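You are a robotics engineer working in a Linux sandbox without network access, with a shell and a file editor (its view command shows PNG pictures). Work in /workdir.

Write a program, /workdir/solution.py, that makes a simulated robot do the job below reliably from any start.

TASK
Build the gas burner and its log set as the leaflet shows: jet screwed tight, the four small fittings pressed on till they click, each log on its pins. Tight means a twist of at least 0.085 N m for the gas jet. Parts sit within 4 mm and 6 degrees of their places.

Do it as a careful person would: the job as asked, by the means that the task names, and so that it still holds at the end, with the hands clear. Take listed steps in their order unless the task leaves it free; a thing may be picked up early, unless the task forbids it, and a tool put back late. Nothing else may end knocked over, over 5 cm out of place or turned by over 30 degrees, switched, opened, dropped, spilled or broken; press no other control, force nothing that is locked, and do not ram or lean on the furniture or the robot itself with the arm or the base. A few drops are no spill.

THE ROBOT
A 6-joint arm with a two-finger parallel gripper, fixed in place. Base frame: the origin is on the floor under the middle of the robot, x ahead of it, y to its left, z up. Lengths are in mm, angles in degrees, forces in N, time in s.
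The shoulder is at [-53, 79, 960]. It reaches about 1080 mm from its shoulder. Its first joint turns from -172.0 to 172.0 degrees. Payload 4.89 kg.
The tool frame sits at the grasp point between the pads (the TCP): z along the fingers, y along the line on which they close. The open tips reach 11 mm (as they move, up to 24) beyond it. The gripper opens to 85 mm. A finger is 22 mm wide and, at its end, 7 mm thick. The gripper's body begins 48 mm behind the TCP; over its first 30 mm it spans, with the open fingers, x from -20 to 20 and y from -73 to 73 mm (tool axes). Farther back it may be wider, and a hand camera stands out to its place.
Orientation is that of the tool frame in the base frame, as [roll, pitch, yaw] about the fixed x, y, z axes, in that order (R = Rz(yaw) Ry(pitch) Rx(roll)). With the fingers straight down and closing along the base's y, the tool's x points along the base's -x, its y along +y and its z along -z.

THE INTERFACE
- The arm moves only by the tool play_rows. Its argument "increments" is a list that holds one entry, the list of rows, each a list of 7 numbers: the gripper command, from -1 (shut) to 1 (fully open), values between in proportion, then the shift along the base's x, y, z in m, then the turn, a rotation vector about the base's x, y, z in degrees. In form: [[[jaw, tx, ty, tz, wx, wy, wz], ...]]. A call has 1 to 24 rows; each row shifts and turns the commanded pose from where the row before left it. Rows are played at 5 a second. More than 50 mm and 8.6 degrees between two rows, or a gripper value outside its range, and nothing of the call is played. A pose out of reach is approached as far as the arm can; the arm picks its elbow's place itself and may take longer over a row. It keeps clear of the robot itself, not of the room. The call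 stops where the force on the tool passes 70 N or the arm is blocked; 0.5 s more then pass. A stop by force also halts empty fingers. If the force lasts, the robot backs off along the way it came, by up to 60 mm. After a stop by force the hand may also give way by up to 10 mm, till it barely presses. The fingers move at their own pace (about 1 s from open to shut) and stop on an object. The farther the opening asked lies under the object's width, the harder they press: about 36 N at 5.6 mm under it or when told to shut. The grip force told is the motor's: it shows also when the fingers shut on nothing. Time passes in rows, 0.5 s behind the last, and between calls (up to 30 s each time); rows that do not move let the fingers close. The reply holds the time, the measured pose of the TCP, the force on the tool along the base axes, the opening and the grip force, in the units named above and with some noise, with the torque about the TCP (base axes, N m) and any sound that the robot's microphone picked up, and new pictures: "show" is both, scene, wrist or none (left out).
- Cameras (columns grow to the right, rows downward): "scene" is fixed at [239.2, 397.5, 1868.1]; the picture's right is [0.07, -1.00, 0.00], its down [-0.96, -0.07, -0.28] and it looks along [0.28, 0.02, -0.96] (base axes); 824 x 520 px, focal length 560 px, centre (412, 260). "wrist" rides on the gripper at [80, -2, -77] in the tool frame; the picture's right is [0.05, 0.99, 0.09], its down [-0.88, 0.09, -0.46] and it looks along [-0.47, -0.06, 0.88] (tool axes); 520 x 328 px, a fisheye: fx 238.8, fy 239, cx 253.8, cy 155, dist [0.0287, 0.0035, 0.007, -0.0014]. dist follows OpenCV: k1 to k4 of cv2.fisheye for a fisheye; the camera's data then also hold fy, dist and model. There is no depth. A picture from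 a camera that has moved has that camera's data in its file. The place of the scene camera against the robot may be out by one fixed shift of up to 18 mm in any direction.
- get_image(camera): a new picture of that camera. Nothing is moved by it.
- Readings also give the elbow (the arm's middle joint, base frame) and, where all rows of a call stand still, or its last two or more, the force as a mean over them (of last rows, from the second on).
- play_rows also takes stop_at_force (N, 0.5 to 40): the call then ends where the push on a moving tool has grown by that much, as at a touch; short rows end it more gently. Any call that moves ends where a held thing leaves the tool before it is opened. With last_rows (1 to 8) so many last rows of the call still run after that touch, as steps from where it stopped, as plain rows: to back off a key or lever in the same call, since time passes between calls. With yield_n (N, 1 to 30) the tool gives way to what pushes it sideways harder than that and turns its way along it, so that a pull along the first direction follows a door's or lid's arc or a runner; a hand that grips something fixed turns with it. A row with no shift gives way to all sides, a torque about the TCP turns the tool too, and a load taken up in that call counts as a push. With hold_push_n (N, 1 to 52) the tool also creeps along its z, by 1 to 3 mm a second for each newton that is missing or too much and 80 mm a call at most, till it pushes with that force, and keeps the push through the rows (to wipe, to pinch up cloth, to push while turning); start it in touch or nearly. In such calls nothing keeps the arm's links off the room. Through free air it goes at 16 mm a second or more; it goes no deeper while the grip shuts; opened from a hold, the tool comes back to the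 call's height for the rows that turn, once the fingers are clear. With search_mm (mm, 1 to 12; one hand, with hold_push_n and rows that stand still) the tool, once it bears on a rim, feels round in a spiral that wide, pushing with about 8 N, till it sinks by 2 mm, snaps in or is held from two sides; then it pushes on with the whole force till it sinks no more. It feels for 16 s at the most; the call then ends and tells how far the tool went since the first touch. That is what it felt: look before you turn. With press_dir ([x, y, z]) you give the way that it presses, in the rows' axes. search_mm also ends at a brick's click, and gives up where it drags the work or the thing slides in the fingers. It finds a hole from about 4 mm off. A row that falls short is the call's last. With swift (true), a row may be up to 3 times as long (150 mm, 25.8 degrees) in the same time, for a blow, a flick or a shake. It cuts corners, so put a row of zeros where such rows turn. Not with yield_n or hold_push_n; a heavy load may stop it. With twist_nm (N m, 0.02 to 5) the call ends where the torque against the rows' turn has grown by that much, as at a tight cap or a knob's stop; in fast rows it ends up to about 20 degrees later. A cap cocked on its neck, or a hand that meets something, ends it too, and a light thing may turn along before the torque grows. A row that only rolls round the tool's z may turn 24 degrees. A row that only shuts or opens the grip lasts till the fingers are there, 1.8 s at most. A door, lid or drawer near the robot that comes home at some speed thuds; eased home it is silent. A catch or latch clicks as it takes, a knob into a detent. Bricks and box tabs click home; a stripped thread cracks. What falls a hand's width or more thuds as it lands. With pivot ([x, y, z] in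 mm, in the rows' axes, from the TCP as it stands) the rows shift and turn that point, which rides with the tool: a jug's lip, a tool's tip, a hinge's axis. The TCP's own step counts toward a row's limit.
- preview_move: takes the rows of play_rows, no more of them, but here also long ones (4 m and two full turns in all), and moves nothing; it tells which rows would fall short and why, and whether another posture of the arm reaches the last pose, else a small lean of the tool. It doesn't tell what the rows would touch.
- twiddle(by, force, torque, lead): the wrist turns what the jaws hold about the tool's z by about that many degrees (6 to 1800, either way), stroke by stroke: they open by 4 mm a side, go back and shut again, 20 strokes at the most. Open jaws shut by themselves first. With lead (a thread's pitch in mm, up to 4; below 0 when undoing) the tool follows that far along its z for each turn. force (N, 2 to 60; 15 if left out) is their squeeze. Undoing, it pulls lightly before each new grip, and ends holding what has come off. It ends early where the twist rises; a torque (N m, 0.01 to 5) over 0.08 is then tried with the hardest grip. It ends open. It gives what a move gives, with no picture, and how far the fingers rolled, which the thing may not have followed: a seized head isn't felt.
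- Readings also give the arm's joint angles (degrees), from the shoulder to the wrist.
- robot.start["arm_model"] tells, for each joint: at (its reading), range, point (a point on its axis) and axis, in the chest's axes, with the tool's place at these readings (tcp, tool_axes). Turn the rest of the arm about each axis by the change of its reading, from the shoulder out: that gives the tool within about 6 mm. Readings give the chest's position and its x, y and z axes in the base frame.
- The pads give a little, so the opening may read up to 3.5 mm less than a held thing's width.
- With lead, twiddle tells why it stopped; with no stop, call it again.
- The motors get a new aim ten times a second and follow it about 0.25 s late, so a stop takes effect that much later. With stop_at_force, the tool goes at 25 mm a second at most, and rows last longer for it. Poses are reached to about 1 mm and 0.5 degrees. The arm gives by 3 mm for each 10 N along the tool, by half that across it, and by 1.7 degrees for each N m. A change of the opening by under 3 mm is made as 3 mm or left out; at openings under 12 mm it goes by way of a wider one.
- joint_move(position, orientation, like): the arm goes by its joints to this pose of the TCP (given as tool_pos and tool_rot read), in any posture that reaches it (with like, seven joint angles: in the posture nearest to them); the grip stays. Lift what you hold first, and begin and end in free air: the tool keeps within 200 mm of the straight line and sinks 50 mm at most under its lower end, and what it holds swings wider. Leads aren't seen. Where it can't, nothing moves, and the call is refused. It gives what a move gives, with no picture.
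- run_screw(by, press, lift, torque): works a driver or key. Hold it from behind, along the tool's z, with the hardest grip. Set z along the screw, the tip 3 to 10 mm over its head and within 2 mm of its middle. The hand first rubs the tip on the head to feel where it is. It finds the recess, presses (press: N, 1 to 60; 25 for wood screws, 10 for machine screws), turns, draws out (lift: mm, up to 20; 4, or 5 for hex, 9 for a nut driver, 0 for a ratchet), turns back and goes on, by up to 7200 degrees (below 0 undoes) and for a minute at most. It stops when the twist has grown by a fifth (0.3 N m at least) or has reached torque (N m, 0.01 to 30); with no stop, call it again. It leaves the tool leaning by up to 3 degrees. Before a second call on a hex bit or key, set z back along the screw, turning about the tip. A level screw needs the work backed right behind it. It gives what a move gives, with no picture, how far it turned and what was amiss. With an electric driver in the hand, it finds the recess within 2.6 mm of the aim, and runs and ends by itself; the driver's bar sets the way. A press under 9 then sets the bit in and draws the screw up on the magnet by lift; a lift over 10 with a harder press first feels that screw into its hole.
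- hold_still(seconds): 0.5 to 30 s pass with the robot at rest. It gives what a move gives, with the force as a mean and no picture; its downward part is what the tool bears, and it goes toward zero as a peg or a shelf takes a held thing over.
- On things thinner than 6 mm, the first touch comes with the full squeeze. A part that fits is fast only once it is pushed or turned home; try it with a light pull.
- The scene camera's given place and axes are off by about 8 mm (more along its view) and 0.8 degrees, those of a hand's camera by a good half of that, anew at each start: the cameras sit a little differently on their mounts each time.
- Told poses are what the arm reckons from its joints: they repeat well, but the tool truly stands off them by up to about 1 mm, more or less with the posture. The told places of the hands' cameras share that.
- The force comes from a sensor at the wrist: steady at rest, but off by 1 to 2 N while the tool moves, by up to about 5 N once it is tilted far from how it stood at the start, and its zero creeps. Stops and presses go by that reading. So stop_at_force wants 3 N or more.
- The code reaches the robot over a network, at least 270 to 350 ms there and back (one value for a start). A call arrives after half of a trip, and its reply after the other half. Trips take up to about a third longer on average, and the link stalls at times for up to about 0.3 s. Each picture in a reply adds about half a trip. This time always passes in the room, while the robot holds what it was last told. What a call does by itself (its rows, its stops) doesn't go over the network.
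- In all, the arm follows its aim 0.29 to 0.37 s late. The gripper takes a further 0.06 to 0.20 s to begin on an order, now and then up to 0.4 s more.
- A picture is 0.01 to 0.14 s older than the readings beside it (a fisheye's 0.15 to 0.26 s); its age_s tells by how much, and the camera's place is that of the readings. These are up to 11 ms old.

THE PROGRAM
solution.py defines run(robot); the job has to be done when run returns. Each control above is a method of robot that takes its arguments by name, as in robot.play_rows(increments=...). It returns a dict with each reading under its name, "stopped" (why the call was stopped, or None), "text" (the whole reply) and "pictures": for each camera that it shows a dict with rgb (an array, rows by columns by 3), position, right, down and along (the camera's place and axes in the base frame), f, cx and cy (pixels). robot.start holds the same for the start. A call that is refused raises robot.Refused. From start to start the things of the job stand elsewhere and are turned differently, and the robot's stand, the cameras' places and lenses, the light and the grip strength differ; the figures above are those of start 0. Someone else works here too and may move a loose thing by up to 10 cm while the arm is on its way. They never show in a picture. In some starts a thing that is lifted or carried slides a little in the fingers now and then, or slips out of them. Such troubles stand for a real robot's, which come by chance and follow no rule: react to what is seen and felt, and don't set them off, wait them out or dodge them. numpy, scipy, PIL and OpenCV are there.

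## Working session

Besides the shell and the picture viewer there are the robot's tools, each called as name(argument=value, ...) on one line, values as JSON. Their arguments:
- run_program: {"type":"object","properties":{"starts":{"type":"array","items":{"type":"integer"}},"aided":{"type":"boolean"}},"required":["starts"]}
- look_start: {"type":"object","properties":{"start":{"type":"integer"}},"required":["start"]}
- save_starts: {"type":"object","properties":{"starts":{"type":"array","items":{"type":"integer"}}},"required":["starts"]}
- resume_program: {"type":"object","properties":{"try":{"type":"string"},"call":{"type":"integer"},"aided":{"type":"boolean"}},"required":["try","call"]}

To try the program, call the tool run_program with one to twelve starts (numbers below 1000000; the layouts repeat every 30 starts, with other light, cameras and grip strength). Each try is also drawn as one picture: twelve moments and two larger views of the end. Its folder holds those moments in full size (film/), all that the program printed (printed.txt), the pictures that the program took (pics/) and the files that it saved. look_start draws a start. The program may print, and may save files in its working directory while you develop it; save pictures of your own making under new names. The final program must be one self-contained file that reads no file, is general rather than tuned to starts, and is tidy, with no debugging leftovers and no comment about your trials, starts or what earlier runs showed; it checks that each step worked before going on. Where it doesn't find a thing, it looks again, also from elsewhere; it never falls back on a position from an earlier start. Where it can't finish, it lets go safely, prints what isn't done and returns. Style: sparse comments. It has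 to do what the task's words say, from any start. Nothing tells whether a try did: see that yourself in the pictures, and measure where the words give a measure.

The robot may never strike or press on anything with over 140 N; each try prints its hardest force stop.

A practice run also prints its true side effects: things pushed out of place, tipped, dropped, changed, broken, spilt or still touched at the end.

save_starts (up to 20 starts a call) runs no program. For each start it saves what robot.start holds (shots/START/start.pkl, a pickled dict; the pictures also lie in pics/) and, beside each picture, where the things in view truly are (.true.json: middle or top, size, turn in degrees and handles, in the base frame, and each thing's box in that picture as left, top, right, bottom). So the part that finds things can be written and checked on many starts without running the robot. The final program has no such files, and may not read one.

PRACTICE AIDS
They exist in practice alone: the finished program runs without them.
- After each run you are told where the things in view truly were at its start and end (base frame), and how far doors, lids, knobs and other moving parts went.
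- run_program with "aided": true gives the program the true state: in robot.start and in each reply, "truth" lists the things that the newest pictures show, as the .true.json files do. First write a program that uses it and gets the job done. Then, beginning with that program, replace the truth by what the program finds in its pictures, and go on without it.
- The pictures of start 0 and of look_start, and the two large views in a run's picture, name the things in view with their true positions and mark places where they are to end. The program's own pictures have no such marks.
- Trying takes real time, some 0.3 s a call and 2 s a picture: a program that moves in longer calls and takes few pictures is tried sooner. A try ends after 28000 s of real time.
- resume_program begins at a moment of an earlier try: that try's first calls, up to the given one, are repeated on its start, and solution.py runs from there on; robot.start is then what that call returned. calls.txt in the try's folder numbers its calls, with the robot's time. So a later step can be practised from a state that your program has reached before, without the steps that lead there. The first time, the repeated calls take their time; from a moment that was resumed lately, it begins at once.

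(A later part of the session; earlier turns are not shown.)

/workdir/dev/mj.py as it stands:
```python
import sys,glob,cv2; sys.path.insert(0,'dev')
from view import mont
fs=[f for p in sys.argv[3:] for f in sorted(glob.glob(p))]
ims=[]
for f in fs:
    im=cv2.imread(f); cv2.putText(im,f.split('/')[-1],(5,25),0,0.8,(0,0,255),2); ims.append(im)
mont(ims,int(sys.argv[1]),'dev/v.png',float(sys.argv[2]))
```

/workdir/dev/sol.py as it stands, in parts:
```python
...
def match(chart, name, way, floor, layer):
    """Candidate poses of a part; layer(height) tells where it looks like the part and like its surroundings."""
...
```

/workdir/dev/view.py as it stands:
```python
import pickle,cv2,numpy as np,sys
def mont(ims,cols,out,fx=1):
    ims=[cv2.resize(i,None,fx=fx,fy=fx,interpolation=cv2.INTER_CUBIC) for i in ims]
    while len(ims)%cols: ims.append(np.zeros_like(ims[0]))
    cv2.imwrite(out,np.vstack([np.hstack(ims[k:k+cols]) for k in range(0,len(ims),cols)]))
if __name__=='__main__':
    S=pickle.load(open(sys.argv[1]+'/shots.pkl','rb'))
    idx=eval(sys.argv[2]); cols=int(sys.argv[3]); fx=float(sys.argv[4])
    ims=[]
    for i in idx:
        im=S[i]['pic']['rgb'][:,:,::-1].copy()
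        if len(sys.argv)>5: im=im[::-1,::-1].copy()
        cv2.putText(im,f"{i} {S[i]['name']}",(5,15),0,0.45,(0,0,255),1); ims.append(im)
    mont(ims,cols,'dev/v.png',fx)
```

run_program(starts=[62,90,106,107], aided=true)

```text
start 62: the program ran to its end; ended at 872 s after 344 calls; force stops 0; side effects: none; picture: runs/042_start62/film.png
truly, at the start (base frame, mm): burner bar middle [621.0, -212.0, 745.0], turned -49.0 degrees; grate bar middle [278.0, -549.0, 770.0], turned -114.0 degrees; grate bar middle [167.0, -612.0, 770.0], turned -167.0 degrees; oak log middle [894.0, -83.0, 755.0], turned -26.0 degrees; ash log middle [738.0, -119.0, 755.0], turned 136.0 degrees; birch log middle [106.0, -766.0, 743.0], turned -167.0 degrees; charred log middle [472.0, -781.0, 743.0], turned -139.0 degrees; birch log middle [331.0, -725.0, 743.0], turned -135.0 degrees; gas jet middle [55.0, -673.0, 740.0], turned 7.0 degrees; pilot hood middle [279.0, -381.0, 739.0], turned 104.0 degrees; spark electrode middle [400.0, -631.0, 739.0], turned -2.0 degrees; flame sensor middle [285.0, -486.0, 738.0], turned 137.0 degrees; igniter button middle [495.0, -630.0, 741.0], turned -89.0 degrees; burner pan middle [506.0, -397.0, 756.0], turned -133.0 degrees
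truly, at the end (base frame, mm): burner bar middle [582.0, -571.0, 740.0], turned 60.0 degrees; grate bar middle [278.0, -549.0, 770.0], turned -114.0 degrees; grate bar middle [167.0, -612.0, 770.0], turned -167.0 degrees; oak log middle [895.0, -83.0, 755.0], turned -26.0 degrees; ash log middle [738.0, -118.0, 755.0], turned 136.0 degrees; birch log middle [106.0, -766.0, 743.0], turned -167.0 degrees; charred log middle [432.0, -741.0, 743.0], turned -180.0 degrees; birch log middle [327.0, -694.0, 744.0], turned -97.0 degrees; gas jet middle [55.0, -673.0, 740.0], turned 7.0 degrees; pilot hood middle [279.0, -381.0, 739.0], turned 104.0 degrees; spark electrode middle [400.0, -631.0, 739.0], turned -2.0 degrees; flame sensor middle [285.0, -486.0, 738.0], turned 137.0 degrees; igniter button middle [495.0, -630.0, 741.0], turned -89.0 degrees; leaflet middle [767.0, -570.0, 863.0], turned -123.0 degrees; burner pan middle [506.0, -397.0, 756.0], turned -133.0 degrees; wooden rest middle [661.0, -229.0, 735.0], turned -152.0 degrees

start 90: the program ran to its end; ended at 1051 s after 381 calls; force stops 3, the hardest at 262 N; side effects: none; picture: runs/042_start90/film.png
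truly, at the start (base frame, mm): burner bar middle [357.0, 583.0, 753.0], turned 38.0 degrees; grate bar middle [644.0, 172.0, 777.0], turned -55.0 degrees; grate bar middle [684.0, 84.0, 777.0], turned 147.0 degrees; oak log middle [347.0, 880.0, 763.0], turned 57.0 degrees; ash log middle [299.0, 670.0, 763.0], turned -119.0 degrees; birch log middle [758.0, 82.0, 750.0], turned -135.0 degrees; charred log middle [733.0, 479.0, 750.0], turned 140.0 degrees; birch log middle [863.0, 312.0, 750.0], turned -46.0 degrees; gas jet middle [510.0, 184.0, 748.0], turned 144.0 degrees; pilot hood middle [882.0, 37.0, 747.0], turned 69.0 degrees; spark electrode middle [790.0, 294.0, 747.0], turned -168.0 degrees; flame sensor middle [486.0, 270.0, 745.0], turned -173.0 degrees; igniter button middle [564.0, 219.0, 749.0], turned -146.0 degrees; burner pan middle [541.0, 432.0, 763.0], turned -52.0 degrees
truly, at the end (base frame, mm): burner bar middle [301.0, 667.0, 747.0], turned 30.0 degrees; grate bar middle [644.0, 172.0, 777.0], turned -55.0 degrees; grate bar middle [684.0, 84.0, 777.0], turned 147.0 degrees; oak log middle [347.0, 881.0, 763.0], turned 57.0 degrees; ash log middle [374.0, 568.0, 770.0], turned -120.0 degrees; birch log middle [832.0, 146.0, 750.0], turned 0.0 degrees; charred log middle [151.0, 767.0, 750.0], turned 0.0 degrees; birch log middle [799.0, -27.0, 750.0], turned -140.0 degrees; gas jet middle [510.0, 184.0, 748.0], turned 144.0 degrees; pilot hood middle [882.0, 37.0, 747.0], turned 69.0 degrees; spark electrode middle [790.0, 294.0, 747.0], turned -168.0 degrees; flame sensor middle [486.0, 270.0, 745.0], turned -173.0 degrees; igniter button middle [564.0, 219.0, 749.0], turned -146.0 degrees; wooden rest middle [332.0, 535.0,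 742.0], turned -44.0 degrees; burner pan middle [541.0, 432.0, 763.0], turned -52.0 degrees

start 106: the program ran to its end; ended at 687 s after 269 calls; force stops 0; side effects: none; picture: runs/042_start106/film.png
truly, at the start (base frame, mm): burner bar middle [392.0, 726.0, 759.0], turned 38.0 degrees; grate bar middle [701.0, 343.0, 783.0], turned 117.0 degrees; grate bar middle [715.0, 283.0, 783.0], turned -58.0 degrees; oak log middle [397.0, 853.0, 768.0], turned 33.0 degrees; ash log middle [167.0, 814.0, 768.0], turned -157.0 degrees; birch log middle [848.0, 224.0, 756.0], turned -38.0 degrees; charred log middle [891.0, 532.0, 756.0], turned -15.0 degrees; birch log middle [869.0, 383.0, 756.0], turned -48.0 degrees; gas jet middle [595.0, 291.0, 753.0], turned 171.0 degrees; pilot hood middle [404.0, 404.0, 752.0], turned -40.0 degrees; spark electrode middle [768.0, 485.0, 752.0], turned 19.0 degrees; flame sensor middle [524.0, 295.0, 751.0], turned 131.0 degrees; igniter button middle [717.0, 200.0, 754.0], turned 39.0 degrees
truly, at the end (base frame, mm): burner bar middle [393.0, 725.0, 759.0], turned 39.0 degrees; grate bar middle [701.0, 343.0, 783.0], turned 117.0 degrees; grate bar middle [715.0, 283.0, 783.0], turned -58.0 degrees; oak log middle [396.0, 853.0, 768.0], turned 33.0 degrees; ash log middle [125.0, 815.0, 768.0], turned -30.0 degrees; birch log middle [816.0, 215.0, 756.0], turned -150.0 degrees; charred log middle [205.0, 705.0, 756.0], turned 180.0 degrees; birch log middle [796.0, 62.0, 756.0], turned -179.0 degrees; gas jet middle [595.0, 291.0, 753.0], turned 171.0 degrees; pilot hood middle [404.0, 404.0, 752.0], turned -40.0 degrees; spark electrode middle [768.0, 485.0, 752.0], turned 19.0 degrees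; flame sensor middle [524.0, 295.0, 751.0], turned 131.0 degrees; igniter button middle [717.0, 200.0, 754.0], turned 39.0 degrees; wooden rest middle [386.0, 744.0, 748.0], turned -57.0 degrees; burner pan middle [535.0, 530.0, 769.0], turned -59.0 degrees; leaflet middle [762.0, 852.0, 876.0], turned -48.0 degrees

start 107: the program ran to its end; ended at 1101 s after 435 calls; force stops 0; side effects: none; picture: runs/042_start107/film.png
truly, at the start (base frame, mm): burner bar middle [301.0, 605.0, 749.0], turned 69.0 degrees; grate bar middle [637.0, 267.0, 773.0], turned -34.0 degrees; grate bar middle [736.0, 278.0, 773.0], turned 138.0 degrees; oak log middle [170.0, 732.0, 758.0], turned -146.0 degrees; ash log middle [210.0, 580.0, 758.0], turned -118.0 degrees; birch log middle [858.0, 520.0, 746.0], turned -19.0 degrees; charred log middle [787.0, 91.0, 746.0], turned 134.0 degrees; birch log middle [864.0, 254.0, 746.0], turned 119.0 degrees; gas jet middle [742.0, 525.0, 743.0], turned 74.0 degrees; pilot hood middle [570.0, 284.0, 743.0], turned -50.0 degrees; spark electrode middle [599.0, 614.0, 742.0], turned 52.0 degrees; flame sensor middle [686.0, 414.0, 741.0], turned 9.0 degrees; igniter button middle [521.0, 279.0, 744.0], turned -105.0 degrees; burner pan middle [483.0, 487.0, 759.0], turned -36.0 degrees; wooden rest middle [302.0, 591.0, 738.0], turned -37.0 degrees
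truly, at the end (base frame, mm): burner bar middle [308.0, 752.0, 743.0], turned 30.0 degrees; grate bar middle [637.0, 267.0, 773.0], turned -34.0 degrees; grate bar middle [736.0, 278.0, 773.0], turned 138.0 degrees; oak log middle [176.0, 764.0, 758.0], turned -120.0 degrees; ash log middle [799.0, 433.0, 758.0], turned -30.0 degrees; birch log middle [57.0, 833.0, 748.0], turned -37.0 degrees; charred log middle [839.0, 81.0, 746.0], turned 1.0 degrees; birch log middle [829.0, 201.0, 746.0], turned 0.0 degrees; gas jet middle [742.0, 525.0, 743.0], turned 74.0 degrees; pilot hood middle [570.0, 284.0, 743.0], turned -50.0 degrees; spark electrode middle [599.0, 614.0, 742.0], turned 52.0 degrees; flame sensor middle [687.0, 412.0, 741.0], turned -44.0 degrees; igniter button middle [521.0, 279.0, 744.0], turned -105.0 degrees; wooden rest middle [302.0, 591.0, 738.0], turned -37.0 degrees; leaflet middle [595.0, 823.0, 867.0], turned -46.0 degrees; burner pan middle [483.0, 487.0, 759.0], turned -36.0 degrees
```

```bash
cd /workdir && cat > dev/sum2.py <<'P'
import sys,glob,re
for d in sorted(glob.glob(f'runs/{sys.argv[1]}_*')):
    o='== '+d[5:]
    for l in open(d+'/notes.txt'):
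        m=re.match(r'\[(\d+) \S+ \S+\] +(.*)',l)
        if not m: continue
        c,t=m.groups()
        if t.startswith('TROUBLE dropped') or t.startswith('TROUBLE setup'): o+=f'\n {c} {t[8:60]}:'
        elif t.startswith('TROUBLE RIGHTED'): o+=f' OK(t{t.split()[-1]})'
        elif t.startswith('TROUBLE'): o+=f' [{c} {t[8:45]}]'
        elif t.startswith('spot'): o+=f" s{c}:{t.split()[3]}/t{t.split()[-1]}"
        elif t.startswith('fetch'): o+=' F'
    print(o)
P
python3 dev/sum2.py 042
```

```text
== 042_start106 s31:1.12/t0
 42 dropped birch log: s45:1.11/t0 OK(t0) s62:1.32/t0
 76 dropped charred log: s78:1.24/t0 s80:1.31/t0 OK(t0) s95:0.89/t0
 103 setup IndexError('list index out of range'): s123:1.03/t0
 132 setup IndexError('list index out of range'): s148:0.84/t0
 161 dropped ash log: s163:0/tNone s170:1.06/t123 s173:0.73/t123 F s190:0.85/t51 F s206:0.87/t0 OK(t0) s223:1.24/t0
 233 setup IndexError('list index out of range'): s251:0.92/t0
 258 setup IndexError('list index out of range'):
== 042_start107 s31:1.15/t0
 46 dropped birch log: s50:1.22/t0 OK(t0) s67:1.38/t0
 79 dropped charred log: s82:1.02/t76 s84:1.22/t76 OK(t180) s105:0.95/t0
 117 dropped oak log: s120:0.85/t128 s122:0.67/t128 F s138:0.80/t128 s140:0.82/t128 F s157:0.62/t90 F s178:0.87/t0 OK(t0) s199:1.06/t0
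 212 dropped burner bar: s220:0.88/t1 OK(t1) s239:0.73/t0
 251 dropped ash log: s254:0/tNone s261:0.42/t112 s263:0.35/t112 s270:0.51/t112 s272:0.37/t112 F s277:0.37/t112 F s297:0.88/t90 F s314:0.94/t90 F s333:0.74/t51 F s350:0.67/t0 OK(t0) s373:1.17/t0
 379 setup IndexError('list index out of range'): s398:1.28/t1
 411 dropped burner bar: s419:0.94/t1 OK(t1)
== 042_start62 s30:0.67/t0
 47 dropped birch log: s50:0.64/t129 s52:0.67/t129 F s57:0.66/t129 F s62:0.62/t129 F s67:0.66/t129 F s72:0.66/t129 F s77:0.60/t129 F [80 the birch log could not be taken] s84:0.69/t129 F s89:0.68/t129 F s94:0.65/t129 F s99:0.65/t129 F s104:0.61/t129 F s109:0.67/t129 F [112 the birch log could not be taken] s116:0.72/t129 F s121:0.71/t129 F s126:0.65/t129 F s131:0.61/t129 F s136:0.67/t129 F s141:0.68/t129 F [144 the birch log could not be taken] s148:1.25/t0
 159 dropped charred log: s161:1.13/t90 s163:1.28/t90 F s179:1.29/t0 OK(t0) s200:0.87/t0
 206 setup IndexError('list index out of range'): s225:0.94/t7
 239 dropped burner bar: s247:0.84/t1 OK(t1) s265:0.56/t0
 273 setup Trouble('the part slipped out of the fingers'): s288:0.55/t129 F s294:0.64/t129 F s299:0.65/t129 F s304:0.64/t129 F s309:0.75/t129 F s314:0.62/t129 F
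 317 setup Trouble('the birch log could not be taken'): s326:1.19/t1
 334 setup IndexError('list index out of range'):
== 042_start90 s30:1.06/t0
 43 dropped birch log: s46:1.20/t0 OK(t0) s64:1.37/t0
 76 dropped charred log: s79:0.18/t180 s86:1.41/t180 s88:1.34/t180 OK(t180) s105:0.95/t0
 114 setup IndexError('list index out of range'): s133:0.92/t0
 148 dropped burner bar: s155:0.96/t1 OK(t1) s175:0.73/t0
 186 dropped ash log: s190:0/tNone s197:0.49/t3 s199:0.45/t3 s204:0.55/t3 s209:0.45/t3 s214:0.48/t3 s220:0.52/t3 s225:0.44/t3 [228 the ash log could not be taken] s232:0.53/t3 s237:0.53/t3 s242:0.44/t3 s247:0.58/t3 s253:0.46/t3 s258:0.61/t3 [261 the ash log could not be taken] s265:0.47/t3 s270:0.54/t3 s275:0.47/t3 s280:0.52/t3 s286:0.50/t3 s291:0.51/t3 [294 the ash log could not be taken] s298:1.06/t0 s303:0/tNone s310:1.08/t0 s312:1.09/t0
 324 dropped birch log: s326:1.05/t0 OK(t0) s347:1.13/t1
 358 dropped burner bar: s366:1.16/t1 OK(t1)
```

```bash
cd /workdir && grep '>' runs/042_start90/notes.txt | grep -v TOUCH | cut -c1-330; awk -F'[][ ]' '($2>=197 && $2<=212)' runs/042_start90/notes.txt | cut -c1-200;  awk -F'[][ ]' '($2>=50 && $2<=66)' runs/042_start62/notes.txt | cut -c1-200; awk -F'[][ ]' '($2>=120 && $2<=140)||($2>=297 && $2<=314)' runs/042_start107/notes.txt | cut -c1-200; python3 dev/mj.py 3 0.5 runs/042_start90/d0199* runs/042_start90/d020[0-3]*last* runs/042_start62/d0052* runs/042_start62/d005[3-6]*last* runs/042_start107/d0084* runs/042_start107/d0272*
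```

```text
[184 468s cpu38]    > play_rows stopped in row 3: the force on the tool passed its limit at 262 N (the readings are from after the stop); the commanded pose is now the measured one {'stops so far': '1, the hardest at 262 N'} [76.6, 8.1, 0.1] 52.10
[185 470s cpu38]    > play_rows stopped in row 3: the force on the tool passed its limit at 70 N (the readings are from after the stop); the commanded pose is now the measured one {'stops so far': '2, the hardest at 262 N'} [27.7, 17.3, -14.4] 49.20
[186 473s cpu38]    > play_rows stopped in row 4: the force on the tool passed its limit at 173 N (the readings are from after the stop); the commanded pose is now the measured one {'stops so far': '3, the hardest at 262 N'} [17.3, -16.8, -28.4] 55.40
[187 479s cpu38]    > play_rows  {'stops so far': '3, the hardest at 262 N'} [-1.5, -0.7, 0.4] 64.00
[188 480s cpu38]    > play_rows  {'stops so far': '3, the hardest at 262 N'} [-1.7, -0.6, 0.3] 64.00
[189 482s cpu38]    > play_rows  {'stops so far': '3, the hardest at 262 N'} [-1.9, -0.8, 0.3] 64.00
[191 485s cpu39]    > play_rows  {'stops so far': '3, the hardest at 262 N'} [-1.8, -0.5, 0.3] 64.00
[193 490s cpu39]    > play_rows  {'stops so far': '3, the hardest at 262 N'} [-0.6, -0.8, 0.7] 64.00
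[195 497s cpu39]    > play_rows  {'stops so far': '3, the hardest at 262 N'} [0.1, 0.3, -0.8] 64.00
[196 499s cpu39]    > play_rows  {'stops so far': '3, the hardest at 262 N'} [0.1, 0.3, -0.7] 64.00
[198 515s cpu50]    > play_rows  {'stops so far': '3, the hardest at 262 N'} [-1.9, -0.2, 0.6] 64.00
[200 521s cpu53]    > play_rows  {'stops so far': '3, the hardest at 262 N'} [-2.0, -0.2, 0.7] 54.10
[201 526s cpu54]    > play_rows  {'stops so far': '3, the hardest at 262 N'} [0.1, -0.1, -0.3] 54.10
[203 532s cpu54]    > play_rows  {'stops so far': '3, the hardest at 262 N'} [2.4, 0.5, -1.3] 54.10
[205 537s cpu57]    > play_rows  {'stops so far': '3, the hardest at 262 N'} [2.3, 0.6, -1.0] 54.10
[206 542s cpu57]    > play_rows  {'stops so far': '3, the hardest at 262 N'} [0.1, 0.1, 0.0] 54.10
[208 547s cpu57]    > play_rows  {'stops so far': '3, the hardest at 262 N'} [1.9, 0.6, -1.4] 54.10
[210 553s cpu61]    > play_rows  {'stops so far': '3, the hardest at 262 N'} [1.5, 0.4, -1.2] 54.10
[211 558s cpu61]    > play_rows  {'stops so far': '3, the hardest at 262 N'} [-0.1, -0.1, -0.4] 54.10
[213 564s cpu61]    > play_rows  {'stops so far': '3, the hardest at 262 N'} [1.8, 0.4, -1.3] 54.10
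[215 570s cpu65]    > play_rows  {'stops so far': '3, the hardest at 262 N'} [1.8, 0.4, -1.5] 54.10
[216 576s cpu66]    > play_rows  {'stops so far': '3, the hardest at 262 N'} [0.0, 0.0, -0.5] 54.10
[217 581s cpu66]    > play_rows  {'stops so far': '3, the hardest at 262 N'} [0.0, 0.1, -0.2] 54.10
[219 587s cpu66]    > play_rows  {'stops so far': '3, the hardest at 262 N'} [-2.1, -0.5, 0.5] 54.10
[221 593s cpu70]    > play_rows  {'stops so far': '3, the hardest at 262 N'} [-2.1, -0.6, 0.4] 54.10
[222 598s cpu70]    > play_rows  {'stops so far': '3, the hardest at 262 N'} [-0.1, -0.1, 0.0] 54.10
[224 603s cpu70]    > play_rows  {'stops so far': '3, the hardest at 262 N'} [-1.8, -0.6, 0.3] 54.10
[226 609s cpu73]    > play_rows  {'stops so far': '3, the hardest at 262 N'} [-1.8, -0.8, 0.0] 54.10
[227 614s cpu73]    > play_rows  {'stops so far': '3, the hardest at 262 N'} [0.2, -0.1, 0.0] 54.10
[229 617s cpu73]    > play_rows  {'stops so far': '3, the hardest at 262 N'} [0.1, -0.2, 0.0] 54.10
[230 619s cpu73]    > play_rows  {'stops so far': '3, the hardest at 262 N'} [0.1, 0.2, -0.6] 54.10
[231 624s cpu73]    > play_rows  {'stops so far': '3, the hardest at 262 N'} [-2.2, -0.3, 0.2] 54.10
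[233 631s cpu78]    > play_rows  {'stops so far': '3, the hardest at 262 N'} [-2.0, -0.5, 0.3] 54.10
[234 636s cpu78]    > play_rows  {'stops so far': '3, the hardest at 262 N'} [-0.2, -0.4, -0.2] 54.10
[236 641s cpu78]    > play_rows  {'stops so far': '3, the hardest at 262 N'} [1.8, 0.2, -1.5] 54.10
[238 647s cpu82]    > play_rows  {'stops so far': '3, the hardest at 262 N'} [2.0, -0.1, -1.4] 54.10
[239 652s cpu82]    > play_rows  {'stops so far': '3, the hardest at 262 N'} [-0.2, -0.4, -0.6] 54.10
[241 657s cpu82]    > play_rows  {'stops so far': '3, the hardest at 262 N'} [-2.0, -0.3, -0.1] 54.10
[243 663s cpu86]    > play_rows  {'stops so far': '3, the hardest at 262 N'} [-1.9, -0.4, 0.0] 54.10
[244 668s cpu86]    > play_rows  {'stops so far': '3, the hardest at 262 N'} [0.2, -0.5, -0.4] 54.10
[246 674s cpu86]    > play_rows  {'stops so far': '3, the hardest at 262 N'} [2.0, 0.2, -1.5] 54.10
[248 679s cpu90]    > play_rows  {'stops so far': '3, the hardest at 262 N'} [2.1, 0.2, -1.6] 54.10
[249 685s cpu90]    > play_rows  {'stops so far': '3, the hardest at 262 N'} [0.3, 0.2, -0.5] 54.10
[250 690s cpu90]    > play_rows  {'stops so far': '3, the hardest at 262 N'} [0.2, -0.2, -0.2] 54.10
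[252 696s cpu90]    > play_rows  {'stops so far': '3, the hardest at 262 N'} [-2.3, -0.3, 0.1] 54.10
[254 702s cpu94]    > play_rows  {'stops so far': '3, the hardest at 262 N'} [-2.4, -0.3, 0.3] 54.10
[255 707s cpu94]    > play_rows  {'stops so far': '3, the hardest at 262 N'} [-0.3, -0.1, -0.4] 54.10
[257 712s cpu94]    > play_rows  {'stops so far': '3, the hardest at 262 N'} [2.0, 0.0, -1.3] 54.10
[259 718s cpu98]    > play_rows  {'stops so far': '3, the hardest at 262 N'} [2.2, 0.4, -1.3] 54.10
[260 723s cpu98]    > play_rows  {'stops so far': '3, the hardest at 262 N'} [-0.1, -0.3, -0.3] 54.10
[262 725s cpu98]    > play_rows  {'stops so far': '3, the hardest at 262 N'} [0.0, -0.1, -0.4] 54.10
[263 727s cpu98]    > play_rows  {'stops so far': '3, the hardest at 262 N'} [0.0, -0.5, -1.1] 54.10
[264 732s cpu98]    > play_rows  {'stops so far': '3, the hardest at 262 N'} [-2.2, -0.6, 0.0] 54.10
[266 738s cpu101]    > play_rows  {'stops so far': '3, the hardest at 262 N'} [-1.9, -0.5, 0.0] 54.10
[267 743s cpu102]    > play_rows  {'stops so far': '3, the hardest at 262 N'} [0.1, 0.2, -0.7] 54.10
[269 748s cpu102]    > play_rows  {'stops so far': '3, the hardest at 262 N'} [-2.0, -0.6, -0.1] 54.10
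[271 754s cpu106]    > play_rows  {'stops so far': '3, the hardest at 262 N'} [-2.1, -0.4, -0.2] 54.10
[272 759s cpu106]    > play_rows  {'stops so far': '3, the hardest at 262 N'} [0.0, 0.0, -0.4] 54.10
[274 765s cpu106]    > play_rows  {'stops so far': '3, the hardest at 262 N'} [-2.3, -0.9, 0.0] 54.10
[276 771s cpu110]    > play_rows  {'stops so far': '3, the hardest at 262 N'} [-2.2, -0.9, 0.4] 54.10
[277 776s cpu110]    > play_rows  {'stops so far': '3, the hardest at 262 N'} [-0.2, -0.3, -0.1] 54.10
[279 781s cpu110]    > play_rows  {'stops so far': '3, the hardest at 262 N'} [1.6, 0.2, -1.6] 54.10
[281 787s cpu114]    > play_rows  {'stops so far': '3, the hardest at 262 N'} [1.8, 0.3, -1.5] 54.10
[282 793s cpu114]    > play_rows  {'stops so far': '3, the hardest at 262 N'} [0.1, 0.2, -0.5] 54.10
[283 798s cpu114]    > play_rows  {'stops so far': '3, the hardest at 262 N'} [-0.1, -0.2, -0.3] 54.10
[285 804s cpu114]    > play_rows  {'stops so far': '3, the hardest at 262 N'} [-2.3, -0.6, 0.1] 54.10
[287 810s cpu118]    > play_rows  {'stops so far': '3, the hardest at 262 N'} [-2.5, -0.8, -0.1] 54.10
[288 815s cpu119]    > play_rows  {'stops so far': '3, the hardest at 262 N'} [-0.4, -0.3, -0.3] 54.10
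[290 821s cpu119]    > play_rows  {'stops so far': '3, the hardest at 262 N'} [-2.2, -1.0, 0.0] 54.10
[292 827s cpu123]    > play_rows  {'stops so far': '3, the hardest at 262 N'} [-2.4, -0.9, 0.2] 54.10
[293 832s cpu123]    > play_rows  {'stops so far': '3, the hardest at 262 N'} [-0.3, 0.0, -0.4] 54.10
[295 834s cpu123]    > play_rows  {'stops so far': '3, the hardest at 262 N'} [-0.5, -0.3, -0.4] 54.10
[296 836s cpu123]    > play_rows  {'stops so far': '3, the hardest at 262 N'} [-0.1, -0.6, -0.8] 54.10
[297 842s cpu123]    > play_rows  {'stops so far': '3, the hardest at 262 N'} [0.0, -0.4, 0.2] 54.10
[299 845s cpu123]    > play_rows  {'stops so far': '3, the hardest at 262 N'} [-0.1, -0.2, 0.2] 43.20
[300 850s cpu123]    > play_rows  {'stops so far': '3, the hardest at 262 N'} [-0.4, -0.3, -0.4] 43.20
[302 855s cpu123]    > play_rows  {'stops so far': '3, the hardest at 262 N'} [-0.8, -0.4, -0.4] 43.20
[304 858s cpu123]    > play_rows  {'stops so far': '3, the hardest at 262 N'} [-1.0, -0.3, -1.0] 43.20
[306 862s cpu123]    > play_rows  {'stops so far': '3, the hardest at 262 N'} [-2.6, -0.7, 0.3] 43.20
[308 869s cpu123]    > play_rows  {'stops so far': '3, the hardest at 262 N'} [1.6, 0.3, -1.7] 43.20
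[309 870s cpu123]    > play_rows  {'stops so far': '3, the hardest at 262 N'} [1.5, 0.6, -1.5] 43.20
[311 877s cpu124]    > play_rows  {'stops so far': '3, the hardest at 262 N'} [-0.9, 0.2, -0.5] 43.20
[313 879s cpu125]    > play_rows  {'stops so far': '3, the hardest at 262 N'} [-1.0, 0.0, -0.6] 43.20
[314 884s cpu125]    > play_rows  {'stops so far': '3, the hardest at 262 N'} [-0.6, -0.5, 0.2] 43.20
[316 886s cpu125]    > play_rows  {'stops so far': '3, the hardest at 262 N'} [-0.4, -0.6, 0.1] 43.20
[317 888s cpu125]    > play_rows  {'stops so far': '3, the hardest at 262 N'} [0.0, -0.3, 0.1] 43.20
[318 891s cpu125]    > play_rows  {'stops so far': '3, the hardest at 262 N'} [-1.0, -0.6, 4.4] 28.70
[319 892s cpu125]    > play_rows  {'stops so far': '3, the hardest at 262 N'} [-0.5, -0.5, -1.3] 28.70
[320 898s cpu125]    > play_rows  {'stops so far': '3, the hardest at 262 N'} [0.3, -1.4, 0.1] 28.70
[321 901s cpu125]    > play_rows  {'stops so far': '3, the hardest at 262 N'} [0.8, -1.1, 0.0] 28.70
[322 903s cpu125]    > play_rows  {'stops so far': '3, the hardest at 262 N'} [0.9, -1.1, 0.6] 52.80
[323 905s cpu125]    > play_rows  {'stops so far': '3, the hardest at 262 N'} [0.7, -1.3, 0.2] 52.80
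[324 907s cpu125]    > play_rows  {'stops so far': '3, the hardest at 262 N'} [0.7, -0.9, 0.3] 52.80
[325 912s cpu125]    > play_rows  {'stops so far': '3, the hardest at 262 N'} [-0.1, -0.5, 0.4] 52.80
[327 915s cpu126]    > play_rows  {'stops so far': '3, the hardest at 262 N'} [0.0, -0.4, 0.5] 42.90
[328 920s cpu126]    > play_rows  {'stops so far': '3, the hardest at 262 N'} [-0.4, 0.1, -0.1] 42.90
[330 923s cpu126]    > play_rows  {'stops so far': '3, the hardest at 262 N'} [-0.4, 0.0, 0.0] 42.90
[331 925s cpu126]    > play_rows  {'stops so far': '3, the hardest at 262 N'} [-0.6, -0.1, 0.0] 28.70
[332 927s cpu126]    > play_rows  {'stops so far': '3, the hardest at 262 N'} [-0.3, 0.0, -0.9] 28.70
[333 928s cpu126]    > play_rows  {'stops so far': '3, the hardest at 262 N'} [-0.2, -0.2, -1.1] 28.70
[335 930s cpu126]    > play_rows  {'stops so far': '3, the hardest at 262 N'} [-0.5, 0.0, -0.4] 28.70
[336 932s cpu126]    > play_rows  {'stops so far': '3, the hardest at 262 N'} [-0.4, -0.3, -0.8] 28.70
[338 937s cpu126]    > play_rows  {'stops so far': '3, the hardest at 262 N'} [-0.6, -0.1, 0.1] 38.90
[339 939s cpu126]    > play_rows  {'stops so far': '3, the hardest at 262 N'} [-0.3, -0.2, 0.0] 38.90
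[340 944s cpu126]    > play_rows  {'stops so far': '3, the hardest at 262 N'} [-0.1, -0.5, -0.3] 38.90
[341 946s cpu126]    > play_rows  {'stops so far': '3, the hardest at 262 N'} [0.0, -0.6, -0.3] 38.90
[343 951s cpu126]    > play_rows  {'stops so far': '3, the hardest at 262 N'} [0.5, 0.0, -0.2] 38.90
[345 958s cpu126]    > play_rows  {'stops so far': '3, the hardest at 262 N'} [-1.3, -0.5, -0.3] 38.90
[346 960s cpu126]    > play_rows  {'stops so far': '3, the hardest at 262 N'} [-0.9, -0.7, 0.2] 38.90
[348 964s cpu129]    > play_rows  {'stops so far': '3, the hardest at 262 N'} [-0.7, -0.7, 0.3] 38.90
[349 967s cpu129]    > play_rows  {'stops so far': '3, the hardest at 262 N'} [-0.2, -0.2, -0.2] 38.90
[351 970s cpu129]    > play_rows  {'stops so far': '3, the hardest at 262 N'} [-0.3, -0.5, 0.2] 38.90
[352 972s cpu129]    > play_rows  {'stops so far': '3, the hardest at 262 N'} [-0.1, -0.3, 0.4] 26.10
[353 974s cpu129]    > play_rows  {'stops so far': '3, the hardest at 262 N'} [-0.5, -0.5, -2.3] 26.10
[354 980s cpu129]    > play_rows  {'stops so far': '3, the hardest at 262 N'} [-3.3, -1.0, -1.9] 26.10
[355 984s cpu129]    > play_rows  {'stops so far': '3, the hardest at 262 N'} [-3.7, -1.3, -1.4] 26.10
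[356 986s cpu129]    > play_rows  {'stops so far': '3, the hardest at 262 N'} [-3.4, -1.2, 0.5] 50.50
[357 988s cpu129]    > play_rows  {'stops so far': '3, the hardest at 262 N'} [-3.8, -1.2, 0.0] 50.50
[358 989s cpu129]    > play_rows  {'stops so far': '3, the hardest at 262 N'} [-3.7, -1.2, -0.2] 50.50
[359 995s cpu129]    > play_rows  {'stops so far': '3, the hardest at 262 N'} [-1.9, -0.6, 0.1] 50.50
[361 1002s cpu129]    > play_rows  {'stops so far': '3, the hardest at 262 N'} [-1.3, -0.6, 0.3] 50.50
[362 1006s cpu129]    > play_rows  {'stops so far': '3, the hardest at 262 N'} [-0.9, -0.5, 0.3] 50.50
[364 1013s cpu129]    > play_rows  {'stops so far': '3, the hardest at 262 N'} [0.3, 0.4, 0.1] 50.50
[365 1016s cpu129]    > play_rows  {'stops so far': '3, the hardest at 262 N'} [0.5, 0.2, 0.0] 50.50
[367 1020s cpu131]    > play_rows  {'stops so far': '3, the hardest at 262 N'} [0.2, -0.1, 0.0] 39.60
[368 1023s cpu131]    > play_rows  {'stops so far': '3, the hardest at 262 N'} [-0.4, -0.3, 0.1] 39.60
[370 1026s cpu131]    > play_rows  {'stops so far': '3, the hardest at 262 N'} [-0.6, -0.1, -0.1] 39.60
[371 1027s cpu131]    > play_rows  {'stops so far': '3, the hardest at 262 N'} [-0.4, -0.4, 0.3] 39.60
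[372 1029s cpu131]    > play_rows  {'stops so far': '3, the hardest at 262 N'} [-0.8, -0.4, 0.2] 26.10
[373 1031s cpu131]    > play_rows  {'stops so far': '3, the hardest at 262 N'} [-0.1, -0.1, -2.2] 26.10
[374 1037s cpu132]    > play_rows  {'stops so far': '3, the hardest at 262 N'} [-0.5, -0.2, -2.5] 26.10
[375 1040s cpu132]    > play_rows  {'stops so far': '3, the hardest at 262 N'} [-0.6, 0.0, -1.3] 26.10
[377 1042s cpu132]    > play_rows  {'stops so far': '3, the hardest at 262 N'} [-0.6, -0.4, -1.9] 26.10
[378 1044s cpu132]    > play_rows  {'stops so far': '3, the hardest at 262 N'} [-0.3, 0.0, -1.8] 26.10
[379 1046s cpu132]    > play_rows  {'stops so far': '3, the hardest at 262 N'} [-0.4, -0.2, -1.7] 26.10
[380 1048s cpu132]    > play_rows  {'stops so far': '3, the hardest at 262 N'} [-0.5, -0.2, 0.3] 36.30
[381 1050s cpu132]    > play_rows  {'stops so far': '3, the hardest at 262 N'} [0.0, 0.1, -0.5] 36.30
[197 499s cpu49] spot ash log 0.49 off [ 2.6 -2.7 -7. ] yaw -122.0 tilt 3
[198 515s cpu50]    > play_rows  {'stops so far': '3, the hardest at 262 N'} [-1.9, -0.2, 0.6] 64.00
[199 515s cpu53] spot ash log 0.45 off [-1.5 -1.2 -7. ] yaw -122.0 tilt 3
[199 515s cpu53] plan ash log 3.13 [ 50. 560. 765.  -0.  90.  -9.] [ 32. 507. 836.  -0.  90. -96.]
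[200 521s cpu53]    > play_rows  {'stops so far': '3, the hardest at 262 N'} [-2.0, -0.2, 0.7] 54.10
[201 526s cpu54]    > play_rows  {'stops so far': '3, the hardest at 262 N'} [0.1, -0.1, -0.3] 54.10
[202 526s cpu54] last look 0.23 [-0.04  0.56  0.  ] off [-1.5 -0.6 -7. ] yaw -122.0 tilt 3
[203 532s cpu54]    > play_rows  {'stops so far': '3, the hardest at 262 N'} [2.4, 0.5, -1.3] 54.10
[204 532s cpu57] spot ash log 0.55 off [-2.1 -1.7 -7. ] yaw -122.0 tilt 3
[204 532s cpu57] plan ash log 3.13 [ 50. 559. 765.  -0.  90.  -9.] [ 32. 507. 836.  -0.  90. -96.]
[205 537s cpu57]    > play_rows  {'stops so far': '3, the hardest at 262 N'} [2.3, 0.6, -1.0] 54.10
[206 542s cpu57]    > play_rows  {'stops so far': '3, the hardest at 262 N'} [0.1, 0.1, 0.0] 54.10
[207 542s cpu57] last look 0.31 [0.44 1.32 0.  ] off [-1.6 -0.4 -7. ] yaw -122.0 tilt 3
[208 547s cpu57]    > play_rows  {'stops so far': '3, the hardest at 262 N'} [1.9, 0.6, -1.4] 54.10
[209 547s cpu61] spot ash log 0.45 off [-2.6 -1.4 -7. ] yaw -122.0 tilt 3
[209 547s cpu61] plan ash log 3.13 [ 50. 559. 765.   0.  90.  -9.] [ 32. 507. 836.  -0.  90. -96.]
[210 553s cpu61]    > play_rows  {'stops so far': '3, the hardest at 262 N'} [1.5, 0.4, -1.2] 54.10
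[211 558s cpu61]    > play_rows  {'stops so far': '3, the hardest at 262 N'} [-0.1, -0.1, -0.4] 54.10
[212 558s cpu61] last look 0.22 [0.41 1.3  0.  ] off [-2.1 -0.1 -7. ] yaw -122.0 tilt 3
[50 130s cpu24] spot birch log 0.64 off [-1.2 -0.6  1.2] yaw -97.0 tilt 129
[52 136s cpu25] spot birch log 0.67 off [-1.5 -0.4  1.2] yaw -97.0 tilt 129
[52 136s cpu27] fetch birch log 8 4.66 [-86. 597. 763.   3.  70.   9.] [ 311.4  -715.37  736.09]
[55 145s cpu27] last look 0.33 [-0.58  0.06  0.  ] off [-2.1 -0.3  1.2] yaw -97.0 tilt 129
[57 150s cpu28] spot birch log 0.66 off [-1.7 -0.   1.2] yaw -97.0 tilt 129
[57 150s cpu30] fetch birch log 8 4.66 [-86. 596. 763.   3.  70.   9.] [ 311.4  -715.37  736.09]
[60 159s cpu30] last look 0.32 [-0.27  0.01  0.  ] off [-2.  -0.   1.2] yaw -97.0 tilt 129
[62 164s cpu32] spot birch log 0.62 off [-1.4 -0.   1.2] yaw -97.0 tilt 129
[62 164s cpu33] fetch birch log 8 4.66 [-86. 596. 763.   3.  70.   9.] [ 311.4  -715.37  736.09]
[65 174s cpu33] last look 0.32 [-0.77 -0.16  0.  ] off [-2.2 -0.2  1.2] yaw -97.0 tilt 129
[120 317s cpu30] spot oak log 0.85 off [-0.8  0.6 -0.1] yaw -126.0 tilt 128
[122 322s cpu33] spot oak log 0.67 off [-0.7  0.4 -0.1] yaw -126.0 tilt 128
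[122 322s cpu36] fetch oak log 8 6.18 [ 75. 733. 767.  -7. 109.  22.] [197.8  750.61 751.52]
[125 336s cpu37] last look 0.84 [ 0.86 -1.42 -0.  ] off [ 0.2 -1.  -0.1] yaw -126.0 tilt 128
[129 344s cpu37] gripped 33.90 [ 2.3 -2.   5. ] [ 0.82 -0.74  3.1 ]
[130 345s cpu37] lifted 33.90 [ 0.4  0.6 -2.5] [-0.03  0.07 -0.03]
[132 350s cpu39] measure 100 [-5.56  0.43  3.76] [-0.34 12.34  0.64] 0.57 off [-1.3  6.6 -1.5] yaw -120.0 tilt 55
[134 356s cpu39]    > play_rows stopped in row 4: TOUCH {} [-0.6, -0.2, -2.0] 33.90
[134 356s cpu39] put 20.86 [-0.6 -0.2 -2. ]
[138 365s cpu42] spot oak log 0.80 off [-0.3 -0.  -0.1] yaw -125.0 tilt 128
[140 370s cpu44] spot oak log 0.82 off [-0.2 -0.3 -0.1] yaw -125.0 tilt 128
[140 370s cpu48] fetch oak log 8 6.18 [ 78. 737. 767.  -8. 108.  25.] [197.8  750.61 751.52]
[297 782s cpu107] spot ash log 0.88 off [-0.9 -0.  -0. ] yaw -35.0 tilt 90
[297 782s cpu111] fetch ash log 8 8.29 [  29.  792.  769.  -11.  112. -117.] [790.85 419.87 741.39]
[300 794s cpu111] last look 0.95 [-0.13 -0.16 -0.01] off [-1.  -0.2 -0. ] yaw -35.0 tilt 90
[305 803s cpu111] gripped 33.90 [0.7 2.2 4.9] [0.82 1.21 2.47]
[306 805s cpu111] lifted 33.90 [ 0.7  0.3 -2.7] [-0.05  0.15 -0.05]
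[308 810s cpu111] measure 4 [-0.66  0.17  4.86] [-0.19 -6.25 -1.35] 0.50 off [0.4 0.3 0.7] yaw -30.0 tilt 54
[310 814s cpu111]    > play_rows stopped in row 5: TOUCH {} [-0.2, 0.8, -1.3] 33.90
[310 814s cpu111] put 7.99 [-0.2  0.8 -1.3]
[314 823s cpu114] spot ash log 0.94 off [-0.7 -0.  -0. ] yaw -35.0 tilt 90
[314 823s cpu118] fetch ash log 8 8.29 [  29.  796.  769.  -11.  112. -116.] [790.85 419.87 741.39]
```

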